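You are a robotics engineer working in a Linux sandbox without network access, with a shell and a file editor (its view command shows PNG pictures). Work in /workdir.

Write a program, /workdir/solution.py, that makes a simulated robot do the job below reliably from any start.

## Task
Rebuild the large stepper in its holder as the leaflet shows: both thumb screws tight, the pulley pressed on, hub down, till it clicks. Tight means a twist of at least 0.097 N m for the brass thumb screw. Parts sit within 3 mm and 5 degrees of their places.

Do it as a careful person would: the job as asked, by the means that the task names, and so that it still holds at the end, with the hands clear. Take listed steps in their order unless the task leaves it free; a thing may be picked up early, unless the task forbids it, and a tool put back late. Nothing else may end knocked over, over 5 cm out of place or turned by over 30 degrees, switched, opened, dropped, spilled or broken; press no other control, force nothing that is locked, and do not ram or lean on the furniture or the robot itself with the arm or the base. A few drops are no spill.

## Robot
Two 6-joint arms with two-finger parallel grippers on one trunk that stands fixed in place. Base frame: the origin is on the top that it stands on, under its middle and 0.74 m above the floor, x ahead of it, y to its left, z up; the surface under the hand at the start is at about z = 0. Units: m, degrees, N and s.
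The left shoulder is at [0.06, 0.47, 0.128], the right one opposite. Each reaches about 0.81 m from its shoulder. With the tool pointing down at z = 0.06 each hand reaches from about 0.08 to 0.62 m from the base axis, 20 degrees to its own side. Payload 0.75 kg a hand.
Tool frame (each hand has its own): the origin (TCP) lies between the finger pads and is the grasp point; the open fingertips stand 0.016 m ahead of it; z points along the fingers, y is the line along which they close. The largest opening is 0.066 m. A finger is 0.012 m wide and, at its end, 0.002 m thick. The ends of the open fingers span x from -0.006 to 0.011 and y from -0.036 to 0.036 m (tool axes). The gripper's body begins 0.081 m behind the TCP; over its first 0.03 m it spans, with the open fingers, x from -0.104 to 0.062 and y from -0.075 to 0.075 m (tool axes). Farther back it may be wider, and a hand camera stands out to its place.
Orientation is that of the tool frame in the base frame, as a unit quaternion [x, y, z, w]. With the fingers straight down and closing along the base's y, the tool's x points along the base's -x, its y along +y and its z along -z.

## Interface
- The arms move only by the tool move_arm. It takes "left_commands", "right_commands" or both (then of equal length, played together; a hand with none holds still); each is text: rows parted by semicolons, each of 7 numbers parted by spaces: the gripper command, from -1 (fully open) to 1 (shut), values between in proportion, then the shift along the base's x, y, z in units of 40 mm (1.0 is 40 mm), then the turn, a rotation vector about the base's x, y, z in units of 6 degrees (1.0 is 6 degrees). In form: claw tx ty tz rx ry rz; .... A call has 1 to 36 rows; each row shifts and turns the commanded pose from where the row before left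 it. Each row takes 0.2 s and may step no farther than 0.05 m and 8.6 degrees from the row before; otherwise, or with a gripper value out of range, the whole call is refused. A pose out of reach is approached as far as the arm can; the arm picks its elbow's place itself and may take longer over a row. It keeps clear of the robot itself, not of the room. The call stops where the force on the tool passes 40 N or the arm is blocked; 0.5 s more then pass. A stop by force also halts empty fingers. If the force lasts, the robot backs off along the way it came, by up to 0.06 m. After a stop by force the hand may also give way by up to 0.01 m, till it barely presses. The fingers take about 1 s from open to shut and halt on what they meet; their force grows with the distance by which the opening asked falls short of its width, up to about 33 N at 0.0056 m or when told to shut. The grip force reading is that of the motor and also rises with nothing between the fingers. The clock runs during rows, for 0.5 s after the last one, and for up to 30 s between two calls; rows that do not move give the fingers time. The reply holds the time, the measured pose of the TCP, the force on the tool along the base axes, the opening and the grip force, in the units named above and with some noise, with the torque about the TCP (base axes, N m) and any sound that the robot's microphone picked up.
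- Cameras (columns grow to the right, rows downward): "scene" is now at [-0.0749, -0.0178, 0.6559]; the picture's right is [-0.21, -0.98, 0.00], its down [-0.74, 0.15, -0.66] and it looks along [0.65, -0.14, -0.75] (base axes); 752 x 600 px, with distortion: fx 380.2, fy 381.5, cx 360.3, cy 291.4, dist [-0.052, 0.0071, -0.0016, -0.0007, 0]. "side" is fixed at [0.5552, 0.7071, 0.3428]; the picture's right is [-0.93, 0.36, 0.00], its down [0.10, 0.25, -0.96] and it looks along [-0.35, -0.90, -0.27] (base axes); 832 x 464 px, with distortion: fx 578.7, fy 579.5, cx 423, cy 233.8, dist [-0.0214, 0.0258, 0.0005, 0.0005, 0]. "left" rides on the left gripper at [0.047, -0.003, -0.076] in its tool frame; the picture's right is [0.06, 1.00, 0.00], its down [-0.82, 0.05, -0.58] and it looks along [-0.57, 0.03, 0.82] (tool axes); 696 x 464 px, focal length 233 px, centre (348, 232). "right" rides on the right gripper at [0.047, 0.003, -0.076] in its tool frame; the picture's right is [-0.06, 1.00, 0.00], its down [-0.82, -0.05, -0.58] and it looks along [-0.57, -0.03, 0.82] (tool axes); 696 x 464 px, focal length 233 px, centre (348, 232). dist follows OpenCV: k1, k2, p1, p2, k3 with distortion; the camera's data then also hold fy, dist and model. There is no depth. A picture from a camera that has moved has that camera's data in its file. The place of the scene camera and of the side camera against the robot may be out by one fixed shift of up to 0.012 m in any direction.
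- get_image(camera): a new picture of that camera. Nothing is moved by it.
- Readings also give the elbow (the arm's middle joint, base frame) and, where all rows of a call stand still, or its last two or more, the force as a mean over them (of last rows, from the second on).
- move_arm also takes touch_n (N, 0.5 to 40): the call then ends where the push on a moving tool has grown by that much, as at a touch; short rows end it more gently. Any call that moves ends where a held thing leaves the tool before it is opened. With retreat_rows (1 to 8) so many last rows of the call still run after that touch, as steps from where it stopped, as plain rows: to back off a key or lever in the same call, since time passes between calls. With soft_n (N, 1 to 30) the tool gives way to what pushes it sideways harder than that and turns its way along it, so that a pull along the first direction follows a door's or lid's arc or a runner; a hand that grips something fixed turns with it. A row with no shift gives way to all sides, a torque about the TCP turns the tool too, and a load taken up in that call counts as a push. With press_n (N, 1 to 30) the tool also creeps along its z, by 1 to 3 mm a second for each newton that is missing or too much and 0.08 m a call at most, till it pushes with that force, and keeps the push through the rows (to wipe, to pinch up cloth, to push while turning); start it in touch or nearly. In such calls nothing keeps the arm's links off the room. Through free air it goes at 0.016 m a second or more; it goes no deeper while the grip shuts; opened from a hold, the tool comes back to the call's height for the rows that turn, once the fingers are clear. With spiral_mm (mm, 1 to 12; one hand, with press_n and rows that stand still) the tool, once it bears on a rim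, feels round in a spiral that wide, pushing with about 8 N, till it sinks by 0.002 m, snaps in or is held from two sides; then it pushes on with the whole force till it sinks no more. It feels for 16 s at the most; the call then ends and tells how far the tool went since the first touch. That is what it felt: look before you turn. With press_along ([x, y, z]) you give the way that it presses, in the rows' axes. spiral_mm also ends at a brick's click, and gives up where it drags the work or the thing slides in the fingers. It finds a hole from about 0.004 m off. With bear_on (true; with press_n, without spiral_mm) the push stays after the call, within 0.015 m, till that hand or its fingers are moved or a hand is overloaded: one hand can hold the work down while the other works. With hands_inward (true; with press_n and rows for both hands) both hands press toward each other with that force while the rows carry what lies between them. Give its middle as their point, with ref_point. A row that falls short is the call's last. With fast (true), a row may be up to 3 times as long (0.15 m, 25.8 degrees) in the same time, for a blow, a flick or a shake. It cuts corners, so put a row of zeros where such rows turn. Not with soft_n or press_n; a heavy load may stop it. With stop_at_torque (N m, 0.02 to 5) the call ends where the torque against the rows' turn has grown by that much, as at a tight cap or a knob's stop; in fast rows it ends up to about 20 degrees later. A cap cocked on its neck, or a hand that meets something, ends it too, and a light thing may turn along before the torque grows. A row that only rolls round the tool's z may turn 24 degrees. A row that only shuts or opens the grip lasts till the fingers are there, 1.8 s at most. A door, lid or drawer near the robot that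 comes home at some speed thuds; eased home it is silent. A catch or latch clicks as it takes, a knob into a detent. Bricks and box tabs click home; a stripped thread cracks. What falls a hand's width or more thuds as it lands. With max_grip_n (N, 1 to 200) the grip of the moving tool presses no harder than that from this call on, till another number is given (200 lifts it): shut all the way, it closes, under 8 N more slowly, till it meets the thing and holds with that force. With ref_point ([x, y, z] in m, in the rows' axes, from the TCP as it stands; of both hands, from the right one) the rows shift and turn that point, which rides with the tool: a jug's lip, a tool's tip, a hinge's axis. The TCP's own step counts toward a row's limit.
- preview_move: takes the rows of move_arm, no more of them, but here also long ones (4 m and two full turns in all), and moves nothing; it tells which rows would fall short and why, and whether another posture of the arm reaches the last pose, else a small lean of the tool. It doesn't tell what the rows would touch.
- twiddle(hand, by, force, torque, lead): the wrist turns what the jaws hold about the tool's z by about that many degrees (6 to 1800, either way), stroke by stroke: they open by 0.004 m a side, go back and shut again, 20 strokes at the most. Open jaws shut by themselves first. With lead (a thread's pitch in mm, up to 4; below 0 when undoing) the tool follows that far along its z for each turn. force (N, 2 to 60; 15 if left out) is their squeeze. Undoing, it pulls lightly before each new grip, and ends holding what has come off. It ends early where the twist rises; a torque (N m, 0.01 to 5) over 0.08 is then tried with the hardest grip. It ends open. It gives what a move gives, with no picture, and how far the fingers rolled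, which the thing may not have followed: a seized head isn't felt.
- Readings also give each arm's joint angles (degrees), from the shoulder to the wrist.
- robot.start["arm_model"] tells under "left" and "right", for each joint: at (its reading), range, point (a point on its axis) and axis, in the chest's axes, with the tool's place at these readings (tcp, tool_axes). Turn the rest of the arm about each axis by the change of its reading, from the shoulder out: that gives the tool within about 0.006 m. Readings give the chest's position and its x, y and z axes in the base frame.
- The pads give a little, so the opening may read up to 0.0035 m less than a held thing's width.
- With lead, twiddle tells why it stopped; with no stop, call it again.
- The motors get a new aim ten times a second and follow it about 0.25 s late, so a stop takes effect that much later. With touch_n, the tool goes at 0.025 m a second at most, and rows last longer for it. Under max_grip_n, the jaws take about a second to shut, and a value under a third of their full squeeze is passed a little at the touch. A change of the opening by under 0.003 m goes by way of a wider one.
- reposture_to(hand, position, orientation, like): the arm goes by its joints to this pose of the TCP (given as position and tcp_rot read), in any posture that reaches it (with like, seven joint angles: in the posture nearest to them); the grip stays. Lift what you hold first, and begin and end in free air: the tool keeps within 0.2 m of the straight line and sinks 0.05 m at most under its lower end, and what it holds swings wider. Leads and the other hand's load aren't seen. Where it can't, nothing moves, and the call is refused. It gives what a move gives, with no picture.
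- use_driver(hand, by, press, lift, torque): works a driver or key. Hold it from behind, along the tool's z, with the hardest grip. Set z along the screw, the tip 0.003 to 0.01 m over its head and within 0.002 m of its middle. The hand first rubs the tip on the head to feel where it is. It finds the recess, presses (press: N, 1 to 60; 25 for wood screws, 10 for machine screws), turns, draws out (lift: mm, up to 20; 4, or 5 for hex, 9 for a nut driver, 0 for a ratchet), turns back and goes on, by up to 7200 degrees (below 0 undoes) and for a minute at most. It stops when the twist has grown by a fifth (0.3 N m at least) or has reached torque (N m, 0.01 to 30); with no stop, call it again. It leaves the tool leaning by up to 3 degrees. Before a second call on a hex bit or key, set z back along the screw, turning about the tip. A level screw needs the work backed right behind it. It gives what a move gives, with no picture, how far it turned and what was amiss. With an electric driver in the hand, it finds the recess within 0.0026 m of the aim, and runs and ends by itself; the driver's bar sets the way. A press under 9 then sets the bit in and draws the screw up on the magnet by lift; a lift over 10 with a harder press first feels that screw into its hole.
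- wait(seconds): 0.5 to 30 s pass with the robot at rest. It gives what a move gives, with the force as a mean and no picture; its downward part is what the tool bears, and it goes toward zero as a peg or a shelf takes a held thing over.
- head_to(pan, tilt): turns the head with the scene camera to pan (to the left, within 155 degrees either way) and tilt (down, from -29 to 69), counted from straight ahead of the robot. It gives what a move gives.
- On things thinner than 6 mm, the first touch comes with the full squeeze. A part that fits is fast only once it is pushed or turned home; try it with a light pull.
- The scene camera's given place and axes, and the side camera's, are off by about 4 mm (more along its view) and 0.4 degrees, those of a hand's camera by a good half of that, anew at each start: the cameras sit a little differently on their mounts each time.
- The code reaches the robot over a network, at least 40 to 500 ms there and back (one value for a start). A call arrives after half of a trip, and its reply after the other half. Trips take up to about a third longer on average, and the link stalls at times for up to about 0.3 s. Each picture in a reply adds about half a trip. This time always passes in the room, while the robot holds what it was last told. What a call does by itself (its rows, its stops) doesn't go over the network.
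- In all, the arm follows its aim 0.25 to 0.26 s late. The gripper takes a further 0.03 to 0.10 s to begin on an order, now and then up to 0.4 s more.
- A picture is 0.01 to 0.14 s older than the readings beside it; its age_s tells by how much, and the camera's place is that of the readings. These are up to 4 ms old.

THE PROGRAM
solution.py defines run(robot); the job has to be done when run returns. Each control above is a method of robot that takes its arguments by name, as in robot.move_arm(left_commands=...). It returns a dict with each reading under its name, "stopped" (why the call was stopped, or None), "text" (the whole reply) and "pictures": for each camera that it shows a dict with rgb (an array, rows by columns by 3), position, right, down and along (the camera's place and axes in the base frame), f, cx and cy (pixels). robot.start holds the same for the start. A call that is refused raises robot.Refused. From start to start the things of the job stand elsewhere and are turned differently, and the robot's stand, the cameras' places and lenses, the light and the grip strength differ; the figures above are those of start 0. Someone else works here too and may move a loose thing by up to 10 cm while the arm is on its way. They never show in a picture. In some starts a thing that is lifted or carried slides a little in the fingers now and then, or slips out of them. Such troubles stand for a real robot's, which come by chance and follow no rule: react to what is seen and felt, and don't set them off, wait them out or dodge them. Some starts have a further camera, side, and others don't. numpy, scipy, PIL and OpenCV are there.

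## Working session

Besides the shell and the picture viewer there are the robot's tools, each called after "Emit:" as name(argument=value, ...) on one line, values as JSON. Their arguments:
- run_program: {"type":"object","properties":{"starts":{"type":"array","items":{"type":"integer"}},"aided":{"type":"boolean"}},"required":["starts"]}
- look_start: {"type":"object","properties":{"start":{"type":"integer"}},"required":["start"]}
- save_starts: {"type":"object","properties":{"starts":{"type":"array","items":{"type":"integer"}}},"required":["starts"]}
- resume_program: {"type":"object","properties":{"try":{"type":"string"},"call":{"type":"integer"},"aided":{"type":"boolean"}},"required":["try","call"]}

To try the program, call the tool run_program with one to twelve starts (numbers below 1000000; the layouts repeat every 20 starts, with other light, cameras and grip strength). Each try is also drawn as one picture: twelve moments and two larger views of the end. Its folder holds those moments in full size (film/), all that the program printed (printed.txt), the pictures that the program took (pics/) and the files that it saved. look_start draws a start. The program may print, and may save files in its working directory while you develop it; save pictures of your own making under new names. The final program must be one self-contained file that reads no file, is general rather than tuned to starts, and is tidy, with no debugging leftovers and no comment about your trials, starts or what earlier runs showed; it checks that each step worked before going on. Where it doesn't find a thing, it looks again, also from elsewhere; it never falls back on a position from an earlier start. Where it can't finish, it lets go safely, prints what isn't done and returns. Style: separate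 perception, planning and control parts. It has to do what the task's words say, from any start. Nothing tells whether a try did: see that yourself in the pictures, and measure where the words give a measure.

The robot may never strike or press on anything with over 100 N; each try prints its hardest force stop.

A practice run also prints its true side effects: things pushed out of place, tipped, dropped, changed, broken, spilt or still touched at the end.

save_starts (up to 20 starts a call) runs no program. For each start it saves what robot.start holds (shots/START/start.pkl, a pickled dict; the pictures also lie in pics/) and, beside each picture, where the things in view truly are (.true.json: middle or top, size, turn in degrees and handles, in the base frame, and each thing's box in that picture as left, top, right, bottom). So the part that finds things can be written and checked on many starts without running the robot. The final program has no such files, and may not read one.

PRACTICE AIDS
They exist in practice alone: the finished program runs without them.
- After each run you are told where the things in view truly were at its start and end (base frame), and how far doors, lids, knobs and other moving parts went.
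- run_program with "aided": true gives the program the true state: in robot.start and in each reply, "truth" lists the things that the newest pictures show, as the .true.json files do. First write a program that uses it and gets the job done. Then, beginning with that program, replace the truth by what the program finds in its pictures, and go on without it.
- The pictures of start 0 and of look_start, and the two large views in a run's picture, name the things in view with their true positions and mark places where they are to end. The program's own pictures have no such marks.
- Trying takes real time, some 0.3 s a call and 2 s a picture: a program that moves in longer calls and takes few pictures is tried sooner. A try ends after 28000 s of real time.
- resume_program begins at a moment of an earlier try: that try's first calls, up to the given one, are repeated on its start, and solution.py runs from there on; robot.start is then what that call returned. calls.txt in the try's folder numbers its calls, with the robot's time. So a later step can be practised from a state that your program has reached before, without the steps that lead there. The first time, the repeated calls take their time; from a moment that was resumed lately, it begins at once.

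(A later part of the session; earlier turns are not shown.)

```bash
cd /workdir && cat src/a_geometry.py src/b_shapes.py
```

```text
import functools
import itertools
from collections import Counter
from dataclasses import dataclass, field

import cv2
import numpy as np
from scipy.spatial import ConvexHull, cKDTree
from scipy.spatial.transform import Rotation

# =============================================================================
# Geometry. A pose is a 4x4 matrix; a twist is (shift in m, turn in rad).
# =============================================================================
MM = 1e-3
DEG = np.pi / 180
X, Y, Z = np.eye(3)


def pose(at=(0, 0, 0), axes=None):
    T = np.eye(4)
    T[:3, 3] = at
    if axes is not None:
        T[:3, :3] = axes
    return T


def turn(vector):
    """The pose that turns about the origin by a rotation vector."""
    return pose(axes=cv2.Rodrigues(np.asarray(vector, float))[0])


def inverse(T):
    return pose(-T[:3, :3].T @ T[:3, 3], T[:3, :3].T)


def carry(T, points):
    return np.asarray(points) @ T[:3, :3].T + T[:3, 3]


def rotation_vector(R):
    return Rotation.from_matrix(R[:3, :3]).as_rotvec()


def from_twist(twist):
    return pose(twist[:3]) @ turn(twist[3:])


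def to_twist(T):
    return np.r_[T[:3, 3], rotation_vector(T)]


def cross_matrix(v):
    return np.array([[0, -v[2], v[1]], [v[2], 0, -v[0]], [-v[1], v[0], 0]])


def adjoint(T):
    """Maps a twist given in the frame T to the same twist in T's parent frame."""
    R = T[:3, :3]
    return np.block([[R, cross_matrix(T[:3, 3]) @ R], [np.zeros((3, 3)), R]])


def spread(shift_mm, turn_deg):
    """Covariance of a twist, from standard deviations (one number or three each)."""
    return np.diag(np.r_[np.ones(3) * shift_mm * MM, np.ones(3) * turn_deg * DEG] ** 2)


def unit(v):
    return np.asarray(v) / max(np.linalg.norm(v), 1e-12)


def angle_between(a, b):
    return np.arccos(np.clip(unit(a) @ unit(b), -1, 1))


def swing(a, b):
    """The shortest turn that takes direction a to direction b."""
    return turn(unit(np.cross(a, b)) * angle_between(a, b))


def yaw_of(T):
    return np.arctan2(T[1, 0] - T[0, 1], T[0, 0] + T[1, 1])


def tilt_of(T):
    return angle_between(T[:3, 2], Z)


def is_upright(T):
    return tilt_of(T) < 35 * DEG


def quarters_tipped(T):
    """0 for a thing that stands upright, 1 for one on its side, 2 for one upside down."""
    return 0 if is_upright(T) else 1 if tilt_of(T) < 135 * DEG else 2


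def wrap(angle, period=2 * np.pi):
    return (angle + period / 2) % period - period / 2


def standing(x, y, z, yaw=0.0):
    return pose((x, y, z)) @ turn(Z * yaw)


def blend(A, B, share):
    """The pose that share of the straight way from A to B."""
    spin = turn(rotation_vector(B @ inverse(A)) * share)
    return pose(A[:3, 3] + share * (B[:3, 3] - A[:3, 3]), (spin @ A)[:3, :3])


def turned_about(T, point, vector):
    """The move, in the frame T, that turns it about a point by a rotation vector (both in T's parent frame)."""
    return inverse(T) @ pose(point) @ turn(vector) @ pose(-np.asarray(point)) @ T


# =============================================================================
# Shapes of the things. Sizes are written in mm; z is a part's axis, from its foot.
# =============================================================================
def circle(radius, centre=(0, 0), count=40):
    """An outline: points, counter-clockwise, and their outward normals."""
    a = (np.arange(count) + 0.5) * 2 * np.pi / count
    normals = np.c_[np.cos(a), np.sin(a)]
    return normals * radius + centre, normals


def rectangle(width, depth, corner=0.0, centre=(0, 0), count=14):
    points, normals = [], []
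    half = np.array([width, depth]) / 2 - corner
    for side in range(4):
        normal = np.round([np.cos(side * np.pi / 2), np.sin(side * np.pi / 2)])
        along = np.array([-normal[1], normal[0]])
        for s in (np.arange(count) + 0.5) * 2 / count - 1:
            points.append((normal + along * s) * half + normal * corner)
            normals.append(normal)
        for a in np.array([15, 45, 75] if corner else []) * DEG:
            outward = normal * np.cos(a) + along * np.sin(a)
            points.append((normal + along) * half + outward * corner)
            normals.append(outward)
    return np.array(points) + centre, np.array(normals)


@dataclass
class Edges:
    """Points on the edges that a camera should see, in a shape's frame."""
    points: np.ndarray
    tangents: np.ndarray
    outward: np.ndarray     # for the rim of a dark hole the way out of it, else zero
    weights: np.ndarray
    curve: np.ndarray       # which edge each point belongs to

    def __getitem__(self, keep):
        return Edges(*(values[keep] for values in vars(self).values()))


class Shape:
    """A rigid thing made of convex bodies, with the edges that show in pictures."""

    def __init__(self):
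        self.curves, self.walls, self.blocks, self.skin = [], [], [], []

    def line(self, start, end, count=12, weight=1.0):
        start, end = np.array(start) * MM, np.array(end) * MM
        points = start + np.outer((np.arange(count) + 0.5) / count, end - start)
        self.curves.append((points, np.tile(unit(end - start), (count, 1)), 0 * points, np.full(count, weight)))

    def rim(self, outline, z, weight=1.0, dark=False):
        points, normals = outline
        zero = np.zeros(len(points))
        self.curves.append((np.c_[points, zero + z] * MM, np.c_[-normals[:, 1], normals[:, 0], zero],
                            np.c_[normals, zero] * dark, zero + weight))

    def solid(self, corners, faces=None):
        """A convex body that hides what is behind it."""
        corners = np.array(corners) * MM
        faces = ConvexHull(corners).equations[:, :3] if faces is None else faces
        faces = np.unique(np.round(faces, 3), axis=0)
        self.blocks.append(np.c_[faces, (corners @ faces.T).max(axis=0)])
        self.skin.append(corners)

    def block(self, outline, low, high):
        points, normals = outline
        self.solid(np.vstack([np.c_[points, np.full(len(points), z)] for z in (low, high)]),
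                   np.vstack([np.c_[normals, np.zeros(len(normals))], Z, -Z]))

    def prism(self, outline, low, high, top=1.0, foot=1.0, wall=1.0):
        """A block with its upper rim, lower rim and sides as edges of the given weights."""
        self.block(outline, low, high)
        for z, weight in ((high, top), (low, foot)):
            if weight:
                self.rim(outline, z, weight)
        if wall:
            count = int(np.clip((high - low) / 2, 3, 16))
            heights = low + (high - low) * (np.arange(count) + 0.5) / count
            self.walls.append((outline[0] * MM, outline[1], heights * MM, wall))

    def edges(self, eye):
        """All edges as seen from the point eye, the outlines of round sides included."""
        curves = list(self.curves)
        for points, normals, heights, weight in self.walls:
            facing = ((eye[:2] - points) * normals).sum(axis=1)
            following = np.roll(facing, -1)
            for side in (facing > 0) & (following <= 0), (facing <= 0) & (following > 0):
                i = int(np.argmax(side))
                share = facing[i] / (facing[i] - following[i]) if side[i] else 0.0
                foot = points[i] + share * (points[(i + 1) % len(points)] - points[i])
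                line = np.c_[np.tile(foot, (len(heights), 1)), heights]
                curves.append((line, np.tile(Z, (len(heights), 1)), 0 * line, np.full(len(heights), weight * side[i])))
        numbers = np.repeat(np.arange(len(curves)), [len(c[0]) for c in curves])
        return Edges(*(np.concatenate(column) for column in zip(*curves)), numbers)

    def hides(self, points, eye, margin):
        """Which points lie behind the shape, grown by margin, as seen from eye."""
        hidden = np.zeros(len(points), bool)
        for planes in self.blocks:
            near = planes[:, :3] @ eye - planes[:, 3] - margin
            far = points @ planes[:, :3].T - planes[:, 3] - margin
            crossing = near / np.where(np.abs(near - far) < 1e-12, 1e-12, near - far)
            enter = np.where(near > 0, np.where(far < 0, crossing, 2.0), 0.0).max(axis=1)
            leave = np.where((near <= 0) & (far > 0), crossing, 1.0).min(axis=1)
            hidden |= enter < leave
        return hidden


MOTOR_WIDTH = 56.4
SCREW_HOLES = ((21.65, 21.65), (-21.65, -21.65))
ROTOR_LENGTH = 56.5     # over both bearings
FINGERTIP = 16.7    # ahead of the TCP
FULL_OPENING = 66 * MM
BOARD_HEIGHT = 9 * MM


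def holder_shape():
    shape = Shape()
    plate, top, outer, inner, chamfer, gap = 12, 16.6, 36.1, 29.3, 30.3, 11.1
    shape.prism(rectangle(130, 110, 4.6, count=22), 0, plate - 0.2, foot=0.5, wall=0)
    wall, middle, stub = outer - inner, (outer + inner) / 2, (outer + gap) / 2
    for width, depth, centre in ((wall, 2 * outer, (middle, 0)), (wall, 2 * outer, (-middle, 0)),
                                 (2 * outer, wall, (0, middle)), (outer - gap, wall, (stub, -middle)),
                                 (outer - gap, wall, (-stub, -middle))):
        shape.block(rectangle(width, depth, centre=centre, count=2), plate, top)
    for half, z, weight in ((outer, top, 1), (outer, plate, 1), (inner, plate, 1), (chamfer, top, 0.5)):
        corners = [(gap, -half), (half, -half), (half, half), (-half, half), (-half, -half), (-gap, -half)]
        for a, b, count in zip(corners, corners[1:], (6, 18, 18, 18, 6)):
            shape.line((*a, z), (*b, z), count, weight)
    for x, z in itertools.product((gap, -gap), (plate, top)):
        shape.line((x, -inner, z), (x, -outer, z), 2, 0.5)
    return shape


def housing_shape(low, high):
    """The square body that both caps and the stator have, with its two screw holes."""
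    shape = Shape()
    shape.prism(rectangle(MOTOR_WIDTH, MOTOR_WIDTH, 5), low, high, foot=0.6)
    for hole, z in itertools.product(SCREW_HOLES, (low, high)):
        shape.rim(circle(2.85, hole, 16), z, 2, dark=True)
    return shape


def rear_cap_shape():
    shape = housing_shape(0, 16)
    for radius, z, weight in ((24.7, 17.6, 0.5), (21, 18.6, 0.5), (13.3, 16, 1)):
        shape.rim(circle(radius), z, weight)
    shape.prism(rectangle(18.2, 7, centre=(0, -MOTOR_WIDTH / 2 - 3.5), count=5), 3.6, 9.5, top=2, foot=0.5, wall=0)
    return shape


def stator_shape():
    shape = housing_shape(0.3, 40)
    for z in 0.3, 40:
        shape.rim(circle(25), z)
    return shape


def front_cap_shape():
    shape = housing_shape(2.5, 18.4)
    shape.prism(circle(19), 18.4, 20.15, top=0.7, foot=0, wall=0)
    shape.rim(circle(5.65, count=20), 20.15, dark=True)
    for radius, z, weight in ((24.7, 0.9, 0.5), (21, 0, 0.5), (13.3, 2.5, 1)):
        shape.rim(circle(radius), z, weight)
    return shape


def rotor_shape():
    shape = Shape()
    for radius, low, high in ((12.8, 0, 8), (16, 13.9, 44.3), (12.8, 48.7, 56.5), (5.15, 56.5, 67.7), (3.15, 67.7, 85)):
        shape.prism(circle(radius, count=32 if radius > 6 else 20), low, high)
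    for radius in 11, 6.8:
        shape.rim(circle(radius, count=24), ROTOR_LENGTH)
    return shape


def pulley_shape():
    shape = Shape()
    shape.prism(circle(11), 0, 9)
    shape.prism(circle(9.6), 9, 18, top=0, foot=0, wall=0.3)
    shape.prism(circle(11), 18, 19, foot=0, wall=0)
    for z in 0, 19:
        shape.rim(circle(3.4, count=20), z, dark=True)
    return shape


def screw_shape(in_sleeve=False):
    shape = Shape()
    if in_sleeve:
        shape.prism(circle(6.9, count=16), 0, 34, foot=0.5)
    shape.prism(circle(2.48, count=12), 34 * in_sleeve, 62, top=0, foot=2 * (not in_sleeve))
    shape.prism(circle(5.05, count=16), 62, 67, top=0)
    shape.prism(circle(7.43, count=24), 67, 79, top=0)
    shape.rim(circle(7.25, count=24), 79)
    return shape


def sleeve_shape():
    shape = Shape()
    shape.prism(circle(6.9, count=16), 0, 34)
    return shape


def finger_section(opening, side, back):
    """The corners (mm, tool frame) of a finger's cross-section, that far back from its tip."""
    across = opening / MM / 2 + np.array([0.101 * back - 0.12, 0.473 * back + 1.38])
    return np.array([(x, side * y, FINGERTIP - back) for x in (-1.77 - 0.362 * back, 8.15 + 0.19 * back) for y in across])


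def fingers_shape(opening):
    shape = Shape()
    for side in (1, -1):
        far_inner, far_outer, near_inner, near_outer = np.moveaxis(
            [finger_section(opening, side, back) for back in (0, 3, 30, 55, 75)], 1, 0)
        shape.line(far_inner[0], near_inner[0] - X, 8, 2)
        shape.line(far_inner[1], far_inner[3], 30)
        shape.line(near_outer[1], near_outer[2], 24)
        shape.solid(np.vstack([finger_section(opening, side, back) for back in (0, 62)]))
        root = finger_section(opening, side, 75)
        shape.solid([(x, y, z) for x in (-30, 33) for y in root[:2, 1] for z in (-47, -80)])
    return shape


@dataclass(frozen=True, eq=False)
class Kind:
    """What is known of a sort of part beforehand. Lengths in mm."""
    name: str
    shape: Shape
    height: float
    symmetry: int           # how many times it looks the same in one turn; 0 for a round part
    waist: float            # the height of its bulk's middle
    girth: float            # and its width there
    seat: float = 0.0       # how high its foot lies in the finished motor, over the holder's foot
    gates: tuple = ()       # the heights over its seat at which it has to enter something
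    play: float = 0.0       # how far off the middle of its seat it may sit
    width: float = 0.0      # across which the fingers take it from above
    grip: tuple = ()        # the lowest and highest point of the side that they take then
    mass: float = 0.0       # kg, roughly

    def middle(self, T):
        return carry(T, Z * self.waist * MM)

    @property
    def end_for_end(self):
        """The turn that leaves its bulk where it is, with the other end up."""
        return pose(Z * 2 * self.waist * MM) @ turn(X * np.pi)

    def alike(self, A, B):
        """Whether two poses are about the same. Which end of a round part is which isn't told by its outline."""
        off = inverse(A) @ B
        if not self.symmetry:
            return abs(off[2, 2]) > np.cos(30 * DEG)
        return tilt_of(off) < 30 * DEG and abs(wrap(yaw_of(off), 2 * np.pi / self.symmetry)) < 30 * DEG

    def rest(self, tipped=0.0):
        """Its pose on a level floor with its middle over the origin, when tipped about its y by a multiple of 90 degrees."""
        height = abs(np.sin(tipped)) * self.girth / 2 + np.cos(tipped) * (self.waist - self.height * (np.cos(tipped) < 0))
        if self is SCREW:
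            tipped *= 0.953     # its point lies on the floor too
        return pose(Z * height * MM) @ turn(Y * tipped) @ pose(-Z * self.waist * MM)

    def on_table(self, point, yaw, tipped=0.0):
        """A resting pose with its middle over a point, between the table's height and a board's."""
        return standing(*point[:2], (self is not HOLDER) * BOARD_HEIGHT / 2, yaw) @ self.rest(tipped)

    def resting_doubt(self, T, across_mm, yaw_deg):
        """How far it may be from T, when it rests about so somewhere on the table."""
        lean = 0.05 if self is HOLDER else 7 if self.symmetry or tilt_of(T) > 45 * DEG else 2
        level = adjoint(pose(Z * self.waist * MM, T[:3, :3].T))
        return level @ spread((across_mm, across_mm, 0.05 if self is HOLDER else 4.5), (lean, lean, yaw_deg)) @ level.T


HOLDER = Kind("holder", holder_shape(), 17, 1, 15, 72)
REAR_CAP = Kind("rear end cap", rear_cap_shape(), 18.5, 1, 8, MOTOR_WIDTH,
                seat=12, gates=(4.8,), play=0.7, width=MOTOR_WIDTH, grip=(7.5, 16), mass=0.09)
STATOR = Kind("stator", stator_shape(), 40, 2, 20.15, MOTOR_WIDTH,
              seat=28, gates=(2.5,), play=0.2, width=MOTOR_WIDTH, grip=(24, 40), mass=0.48)
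ROTOR = Kind("rotor", rotor_shape(), 85, 0, 28.65, 32,
             seat=21, gates=(47, 30.6, 7), play=0.2, width=10.2, grip=(59.5, 67.5), mass=0.18)
FRONT_CAP = Kind("front end cap", front_cap_shape(), 20, 2, 10.45, MOTOR_WIDTH,
                 seat=65.5, gates=(40.5, 12, 2.5), play=0.2, width=MOTOR_WIDTH, grip=(8, 18), mass=0.09)
SCREW = Kind("thumb screw", screw_shape(), 79, 0, 73, 14.8,
             seat=22, gates=(62, 46, 6), play=0.3, width=14.8, grip=(69, 79), mass=0.03)
PULLEY = Kind("pulley", pulley_shape(), 19, 0, 9.5, 22,
              seat=87.5, gates=(18.5,), play=0.1, width=22, grip=(4, 19), mass=0.02)
SLEEVED_SCREW, SLEEVE = screw_shape(in_sleeve=True), sleeve_shape()
```

```bash
cd /workdir && cat src/d_edges.py src/e_belief.py
```

```text
# =============================================================================
# Perception, part 1: fitting a shape's edges to a picture
# =============================================================================
class View:
    """A picture as a pinhole camera would take it. `place` is the camera's pose as given."""

    def __init__(self, picture):
        rgb = np.asarray(picture["rgb"])
        self.focal = float(picture["f"])
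        self.centre = np.array([picture["cx"], picture["cy"]], float) - 0.5
        if picture.get("dist") is not None:
            rgb = self._undistorted(rgb, picture)
        axes = np.array([picture["right"], picture["down"], picture["along"]]).T
        self.place = pose(picture["position"], Rotation.from_matrix(axes).as_matrix())
        self.rgb = rgb.astype(np.float32)
        grey = self.rgb.mean(axis=2)
        red, green, blue = np.moveaxis(self.rgb, 2, 0)
        colour = [cv2.GaussianBlur(c, (0, 0), 0.9) for c in ((red - blue) * 0.9, (green - (red + blue) / 2) * 0.9)]
        self.tones = np.dstack([cv2.GaussianBlur(grey, (0, 0), 0.6), *colour])
        grain = np.median(np.abs(cv2.Sobel(self.tones[..., 0], cv2.CV_32F, 1, 0) / 8))
        self.faint = 1.2 + 2.0 * grain      # the slope of an edge that counts for half
        self.size = np.array(grey.shape[::-1])

    def _undistorted(self, rgb, picture):
        given = np.array([[self.focal, 0, self.centre[0]], [0, picture.get("fy", self.focal), self.centre[1]], [0, 0, 1]])
        wanted = given.copy()
        wanted[1, 1] = self.focal
        maps = cv2.initUndistortRectifyMap(given, np.array(picture["dist"], float), None, wanted,
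                                           rgb.shape[1::-1], cv2.CV_32FC1)
        return cv2.remap(rgb, *maps, cv2.INTER_CUBIC, borderMode=cv2.BORDER_REPLICATE)

    def project(self, points):
        """Pixels of points given in the camera's frame."""
        points = np.asarray(points)
        return points[..., :2] / np.maximum(points[..., 2:], 1e-3) * self.focal + self.centre

    def ray(self, pixel):
        return unit(np.r_[(np.asarray(pixel) - self.centre) / self.focal, 1])

    def holds(self, pixels, border=3):
        return ((pixels > border) & (pixels < self.size - 1 - border)).all(axis=-1)

    def sample(self, image, pixels):
        pixels = pixels.astype(np.float32)
        return cv2.remap(image, pixels[..., 0], pixels[..., 1], cv2.INTER_LINEAR, borderMode=cv2.BORDER_REPLICATE)


@dataclass
class Trace:
    """The visible edges of a shape, drawn into a picture."""
    edges: Edges
    pixels: np.ndarray
    normals: np.ndarray     # across the edge, in the picture
    motion: np.ndarray      # pixels moved per twist of the shape, N x 2 x 6
    weights: np.ndarray
    dark: np.ndarray        # true where the picture must get brighter along the normal
    index: np.ndarray


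def trace(view, shape, T, screens=()):
    """Draws a shape with pose T in the camera's frame; screens are (shape, pose, margin) that may hide it."""
    eye = inverse(T)[:3, 3]
    edges = shape.edges(eye)
    points = carry(T, edges.points)
    keep = (edges.weights > 0) & (points[:, 2] > 0.02) & view.holds(view.project(points))
    keep[keep] = ~shape.hides(edges.points[keep], eye, -0.25 * MM)
    for screen, place, margin in screens:
        back = inverse(place)
        keep[keep] = ~screen.hides(carry(back, points[keep]), back[:3, 3], margin)
    edges, points = edges[keep], points[keep]
    lens = np.zeros((len(points), 2, 3))
    lens[:, 0, 0] = lens[:, 1, 1] = 1
    lens[:, :, 2] = -points[:, :2] / points[:, 2:]
    lens = lens * (view.focal / points[:, 2, None, None]) @ T[:3, :3]
    along = np.einsum("nij,nj->ni", lens, edges.tangents)
    stretch = np.linalg.norm(along, axis=1) + 1e-9
    normals = np.c_[along[:, 1], -along[:, 0]] / stretch[:, None]
    side = (np.einsum("nij,nj->ni", lens, edges.outward) * normals).sum(axis=1)
    normals[side < 0] *= -1
    motion = np.concatenate([lens, np.cross(edges.points[:, None], lens)], axis=2)
    pixels = view.project(points)
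    weights = edges.weights * np.clip(2.5 * stretch * points[:, 2] / view.focal, 0, 1)
    return Trace(edges, pixels, normals, motion, weights * distinctness(pixels, normals, edges.curve),
                 side != 0, np.flatnonzero(keep))


def distinctness(pixels, normals, curve):
    """Lowers the weight of points that crowd each other or lie next to another, parallel edge."""
    result = np.ones(len(pixels))
    if len(pixels) < 2:
        return result
    i, j = cKDTree(pixels).query_pairs(6.0, output_type="ndarray").T
    gap = pixels[j] - pixels[i]
    rival = ((curve[i] != curve[j]) & (np.abs((normals[i] * normals[j]).sum(axis=1)) > 0.9)
             & (np.abs((gap * normals[i]).sum(axis=1)) < 2.2))
    result[np.r_[i[rival], j[rival]]] = 0.25
    crowd = np.clip(1 - np.linalg.norm(gap, axis=1) / 3, 0, 1) * (curve[i] == curve[j])
    return result / (1 + np.bincount(np.r_[i, j], np.r_[crowd, crowd], len(pixels)))


def edge_candidates(view, drawn, reach, count=4):
    """The strongest steps of tone across each edge point: their offsets (px) and how sure each is."""
    offsets = np.arange(-reach - 1.0, reach + 1.01, 0.5)
    across = drawn.pixels[:, None] + offsets[None, :, None] * drawn.normals[:, None]
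    sideways = drawn.normals[:, None, ::-1] * [1, -1]
    profile = sum(view.sample(view.tones, across + s * sideways) for s in (-1.0, 0.0, 1.0)) / 3
    slope = profile[:, 2:] - profile[:, :-2]
    strength = np.linalg.norm(slope, axis=2)
    strength[drawn.dark] = np.maximum(slope[drawn.dark, :, 0], 0)
    before, here, after = strength[:, :-2], strength[:, 1:-1], strength[:, 2:]
    peak = (here > before) & (here >= after)
    found = offsets[2:-2] + 0.25 * (after - before) / np.maximum(2 * here - before - after, 1e-6) * peak
    sure = peak * here ** 2 / (here ** 2 + view.faint ** 2)
    sure *= np.sqrt(here / np.maximum(here.max(axis=1, keepdims=True), 1e-6))
    best = np.argsort(-sure, axis=1)[:, :count]
    return np.take_along_axis(found, best, 1), np.take_along_axis(sure, best, 1)


@dataclass
class Fit:
    """A shape's pose in the camera's frame, and how well the picture bears it out."""
    T: np.ndarray
    covariance: np.ndarray      # of a twist in the shape's frame, the prior included
    information: np.ndarray     # the picture's part alone
    support: float              # the share of the visible edges that the picture shows
    visible: float              # the weight of the visible edges
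    surprise: float             # distance from the prior, in standard deviations
    pull: np.ndarray = field(default=None, repr=False)      # information times the picture's own offset from T


EDGE_NOISE = 0.8    # px; more than the scatter, since neighbouring points err alike


def fit_edges(view, shape, prior, covariance, start=None, screens=(), reaches=(8, 4, 2.5)):
    """Refines a pose, from start, against the picture and a Gaussian prior."""
    T = prior if start is None else start
    stiffness = np.linalg.inv(covariance)
    information, pull, support, visible = np.zeros((6, 6)), np.zeros(6), 0.0, 0.0
    for reach in reaches:
        drawn = trace(view, shape, T, screens)
        if len(drawn.pixels) < 6:
            support = visible = 0.0
            break
        found, sure = edge_candidates(view, drawn, reach)
        J = np.einsum("ni,nij->nj", drawn.normals, drawn.motion)
        towards_prior = to_twist(inverse(T) @ prior)
        step = np.zeros(6)
        for width in np.geomspace(reach / 2, reach / 5, 7):
            closeness = sure * np.exp(-0.5 * ((found - (J @ step)[:, None]) / width) ** 2)
            share = closeness / (closeness.sum(axis=1, keepdims=True) + 0.25)
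            weights = drawn.weights[:, None] * share / max(EDGE_NOISE, width) ** 2
            information = J.T @ (J * weights.sum(axis=1)[:, None])
            pull = J.T @ (weights * found).sum(axis=1)
            step = np.linalg.solve(information + stiffness, pull + stiffness @ towards_prior)
        T = T @ from_twist(step)
        pull = pull - information @ step
        miss = found - (J @ step)[:, None]
        visible = drawn.weights.sum()
        support = drawn.weights @ (np.sqrt(sure) * np.exp(-0.5 * (miss / 0.7) ** 2)).max(axis=1) / visible
    offset = to_twist(inverse(prior) @ T)
    return Fit(T, np.linalg.inv(information + stiffness), information, support, visible,
               np.sqrt(offset @ stiffness @ offset), pull)


def slope_maps(view):
    """How sure an edge is at each pixel, for eight directions of its normal: any edge, and dark to bright."""
    if not hasattr(view, "slopes"):
        gx, gy = (cv2.Sobel(view.tones, cv2.CV_32F, *order) / 8 for order in ((1, 0), (0, 1)))
        xx, xy, yy = ((a * b).sum(axis=2) for a, b in ((gx, gx), (gx, gy), (gy, gy)))
        scale = xx + yy + np.float32(2 * view.faint) ** 2
        plain, rising = [], []
        for a in np.arange(8) * np.pi / 8:
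            c, s = np.float32(np.cos(a)), np.float32(np.sin(a))
            power = c * c * xx + 2 * c * s * xy + s * s * yy
            plain.append(cv2.GaussianBlur((2 * power - xx - yy) / scale, (0, 0), 0.8))
            rising.append(cv2.GaussianBlur((c * gx[..., 0] + s * gy[..., 0]) / np.sqrt(scale), (0, 0), 0.8))
        view.slopes = np.stack(plain + rising)
    return view.slopes


def search_shifts(view, shape, T, reach, screens=(), step_px=2.0):
    """Slides a shape across the line of sight by up to reach (m). Gives the best score and pose."""
    drawn = trace(view, shape, T, screens)
    if drawn.weights.sum() < 6:
        return 0.0, T
    chosen = np.flatnonzero(drawn.weights > 0.1)
    chosen = chosen[::len(chosen) // 160 + 1]
    sight = unit(T[:3, :3].T @ T[:3, 3])
    first = unit(np.cross(sight, Y if abs(sight[1]) < 0.9 else X))
    basis = np.array([first, np.cross(sight, first)])
    step = step_px * T[2, 3] / view.focal
    ticks = np.arange(-int(reach / step), int(reach / step) + 1) * step
    grid = np.stack(np.meshgrid(ticks, ticks), axis=-1).reshape(-1, 2)
    shifts = grid[np.linalg.norm(grid, axis=1) <= reach + 1e-9] @ basis
    spots = drawn.pixels[chosen, :, None] + drawn.motion[chosen, :, :3] @ shifts.T
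    u, v = (np.clip(spots[:, k] + 0.5, 0, view.size[k] - 1).astype(np.int32) for k in (0, 1))
    direction = np.round(np.arctan2(*drawn.normals[chosen].T[::-1]) / (np.pi / 8)).astype(int) % 16
    dark = drawn.dark[chosen]
    values = slope_maps(view)[(direction % 8 + 8 * dark)[:, None], v, u]
    weights = drawn.weights[chosen]
    scores = (weights * np.where(dark & (direction >= 8), -1, 1)) @ values / weights.sum()
    best = int(np.argmax(scores))
    return float(scores[best]), T @ pose(shifts[best])


# =============================================================================
# Perception, part 2: one Kalman filter for the arms' errors, the cameras and the things
# =============================================================================
@dataclass
class Estimate:
    """A pose, and its twist for each error of the filter's state."""
    T: np.ndarray
    J: np.ndarray

    def __matmul__(self, other):
        if isinstance(other, Estimate):
            return Estimate(self.T @ other.T, adjoint(inverse(other.T)) @ self.J + other.J)
        return Estimate(self.T @ other, adjoint(inverse(other)) @ self.J)

    def inverse(self):
        return Estimate(inverse(self.T), -adjoint(self.T) @ self.J)


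class Belief:
    """Named states, each a pose or six joint offsets, with their joint covariance."""
    SIZE = 6 * 20

    def __init__(self):
        self.values, self.slots = {}, {}
        self.P = np.zeros((self.SIZE, self.SIZE))

    def put(self, key, value, noise):
        """Sets a state. Given an Estimate, its error stays tied to the others."""
        slot = self.slots.setdefault(key, slice(6 * len(self.slots), 6 * len(self.slots) + 6))
        tied = isinstance(value, Estimate)
        change = np.eye(self.SIZE)
        change[slot] = value.J if tied else 0
        self.P = change @ self.P @ change.T
        self.P[slot, slot] += noise
        self.values[key] = value.T if tied else value

    def get(self, key):
        return Estimate(self.values[key], np.eye(self.SIZE)[self.slots[key]])

    def exact(self, T):
        return Estimate(T, np.zeros((6, self.SIZE)))

    def loosen(self, key, noise):
        self.P[self.slots[key], self.slots[key]] += noise

    def covariance(self, estimate):
        return estimate.J @ self.P @ estimate.J.T

    def update(self, estimate, T, information, floor=np.zeros((6, 6)), pull=np.zeros(6)):
        """Takes in that the estimate was measured as T; floor is an error that the measurement can't get under."""
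        soften = np.linalg.inv(np.eye(6) + information @ floor)
        pull = soften @ (information @ to_twist(inverse(estimate.T) @ T) + pull)
        information = soften @ information
        gain = self.P @ estimate.J.T @ np.linalg.inv(np.eye(6) + information @ self.covariance(estimate))
        step = gain @ pull
        self.P = self.P - gain @ information @ estimate.J @ self.P
        self.P = (self.P + self.P.T) / 2
        for key, slot in self.slots.items():
            value = self.values[key]
            self.values[key] = value + step[slot] if value.ndim == 1 else value @ from_twist(step[slot])


class Thing:
    """A part and where it is believed to be: on the table (no parent), in a hand or on another part."""

    def __init__(self, belief, kind):
        self.belief, self.kind = belief, kind
        self.shape, self.parent = kind.shape, None
        self.found = False          # there is a belief about where it is
        self.identified = False     # a hand's camera has seen it closely, and which way round it stands
        self.guises = []            # till then, other shapes and poses (in its frame) that would look alike from afar
        self.strayed = False        # it has been lost, so it may lie anyhow
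        self.tries = 0              # at its seat, since it was last taken up
        self.guided = False         # though it is held, it is deep in a bore

    @property
    def T(self):
        return self.estimate().T

    @property
    def held(self):
        return isinstance(self.parent, Hand)

    @property
    def seated(self):
        return isinstance(self.parent, Thing)

    @property
    def middle(self):
        return self.kind.middle(self.T)

    def estimate(self):
        own = self.belief.get(self)
        return own if self.parent is None else self.parent.estimate() @ own

    def set_loose(self, T, noise):
        self.parent, self.found, self.identified, self.guises = None, True, False, []
        self.belief.put(self, T, noise)

    def lose(self):
        self.attach(None, 0.0)
        self.found, self.identified, self.strayed = False, False, True

    def attach(self, parent, noise):
        """From now on it moves with the parent."""
        estimate = self.estimate()
        self.belief.put(self, estimate if parent is None else parent.estimate().inverse() @ estimate, noise)
        self.parent, self.tries = parent, 0

    def freedom(self, shift_mm, turn_deg):
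        """The covariance of a move of that size, in the ways that the thing can move where it is."""
        if self.held and self.guided:
            return spread((min(shift_mm, 0.5), min(shift_mm, 0.5), shift_mm), min(turn_deg, 1))
        if self.held:
            tips = adjoint(inverse(self.T) @ self.parent.T @ pose(Z * FINGERTIP * MM))
            return tips @ spread(shift_mm * np.array([1, 0.3, 1]), turn_deg * np.array([0.4, 1, 0.4])) @ tips.T
        if self.seated:
            return spread(shift_mm * self.kind.play * np.array([0.3, 0.3, 0]), (0, 0, turn_deg))
        if self.kind is HOLDER:
            return spread((shift_mm, shift_mm, 0), (0, 0, turn_deg))
        return spread(shift_mm, turn_deg)

    def slides(self):
        """Moves, in its own frame, that a held thing may have made: down, and round the line between the fingertips."""
        T, tips = self.T, self.parent.T @ pose(Z * FINGERTIP * MM)
        return [inverse(T) @ pose(-Z * drop * MM) @ tips @ turn(Y * swung * DEG) @ inverse(tips) @ T
                for drop in (0, 4, 8, 13, 18, 24) for swung in ((0,) if self.guided else (0, -9, 9))]

    def loosen(self, shift_mm, turn_deg):
        """Allows that it has moved."""
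        self.belief.loosen(self, self.freedom(shift_mm, turn_deg))

    def relabel(self, T):
        """Moves its frame, as when it turns out to stand another way round."""
        self.belief.put(self, self.belief.get(self) @ T, 0.0)


class Hand:
    """Where a hand and its camera truly are, for the joint angles that are read."""
    DRIFT = spread(0.9, 0.35)       # what the offsets don't explain
    DRIFT_SPAN = 30 * DEG           # the joints' travel over which that error is forgotten

    def __init__(self, belief, name, start):
        self.belief, self.name = belief, name
        self.linkage = Linkage(start["arm_model"][name], np.array(start["chest position"]))
        self.angles = self.linkage.solve(read_pose(start, name))
        self.opening = start[name + "_opening"]
        self.given_mount = inverse(read_pose(start, name)) @ View(start["pictures"][name]).place
        belief.put((name, "offsets"), np.zeros(6), np.diag(np.array([1.5, 1.0, 1.0, 3.0, 1.5, 3.0]) * DEG) ** 2)
        belief.put((name, "base"), np.eye(4), spread(3, 0.2))
        belief.put((name, "tip"), np.eye(4), spread(1, 0.3))
        belief.put((name, "drift"), np.eye(4), self.DRIFT)
        belief.put((name, "mount"), self.given_mount, spread(2, 0.2))

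    def state(self, what):
        return self.belief.get((self.name, what))

    @property
    def T(self):
        return self.estimate().T

    def estimate(self):
        offsets = self.state("offsets")
        angles = self.angles + offsets.T
        links = Estimate(self.linkage.forward(angles), self.linkage.jacobian(angles) @ offsets.J)
        return self.state("base") @ links @ self.state("tip") @ self.state("drift")

    def camera(self):
        return self.estimate() @ self.state("mount")

    def angles_for(self, T):
        """The joint angles that will be read when the tool truly is at T."""
        base, tip, drift, offsets = (self.belief.values[self.name, what] for what in ("base", "tip", "drift", "offsets"))
        return self.linkage.solve(inverse(base) @ T @ inverse(tip @ drift)) - offsets

    def pose_for(self, angles):
        base, tip, drift, offsets = (self.belief.values[self.name, what] for what in ("base", "tip", "drift", "offsets"))
        return base @ self.linkage.forward(angles + offsets) @ tip @ drift

    def note_reading(self, T):
        angles = self.linkage.solve(T)
        kept = np.exp(-np.linalg.norm(angles - self.angles) / self.DRIFT_SPAN)
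        drift = self.state("drift")
        self.belief.put((self.name, "drift"), Estimate(blend(np.eye(4), drift.T, kept), drift.J * kept),
                        self.DRIFT * (1 - kept ** 2) + spread(0.1, 0.04))
        self.angles = angles


def read_pose(reply, name):
    return pose(reply[name + "_position"], Rotation.from_quat(reply[name + "_tcp_rot"]).as_matrix())
```

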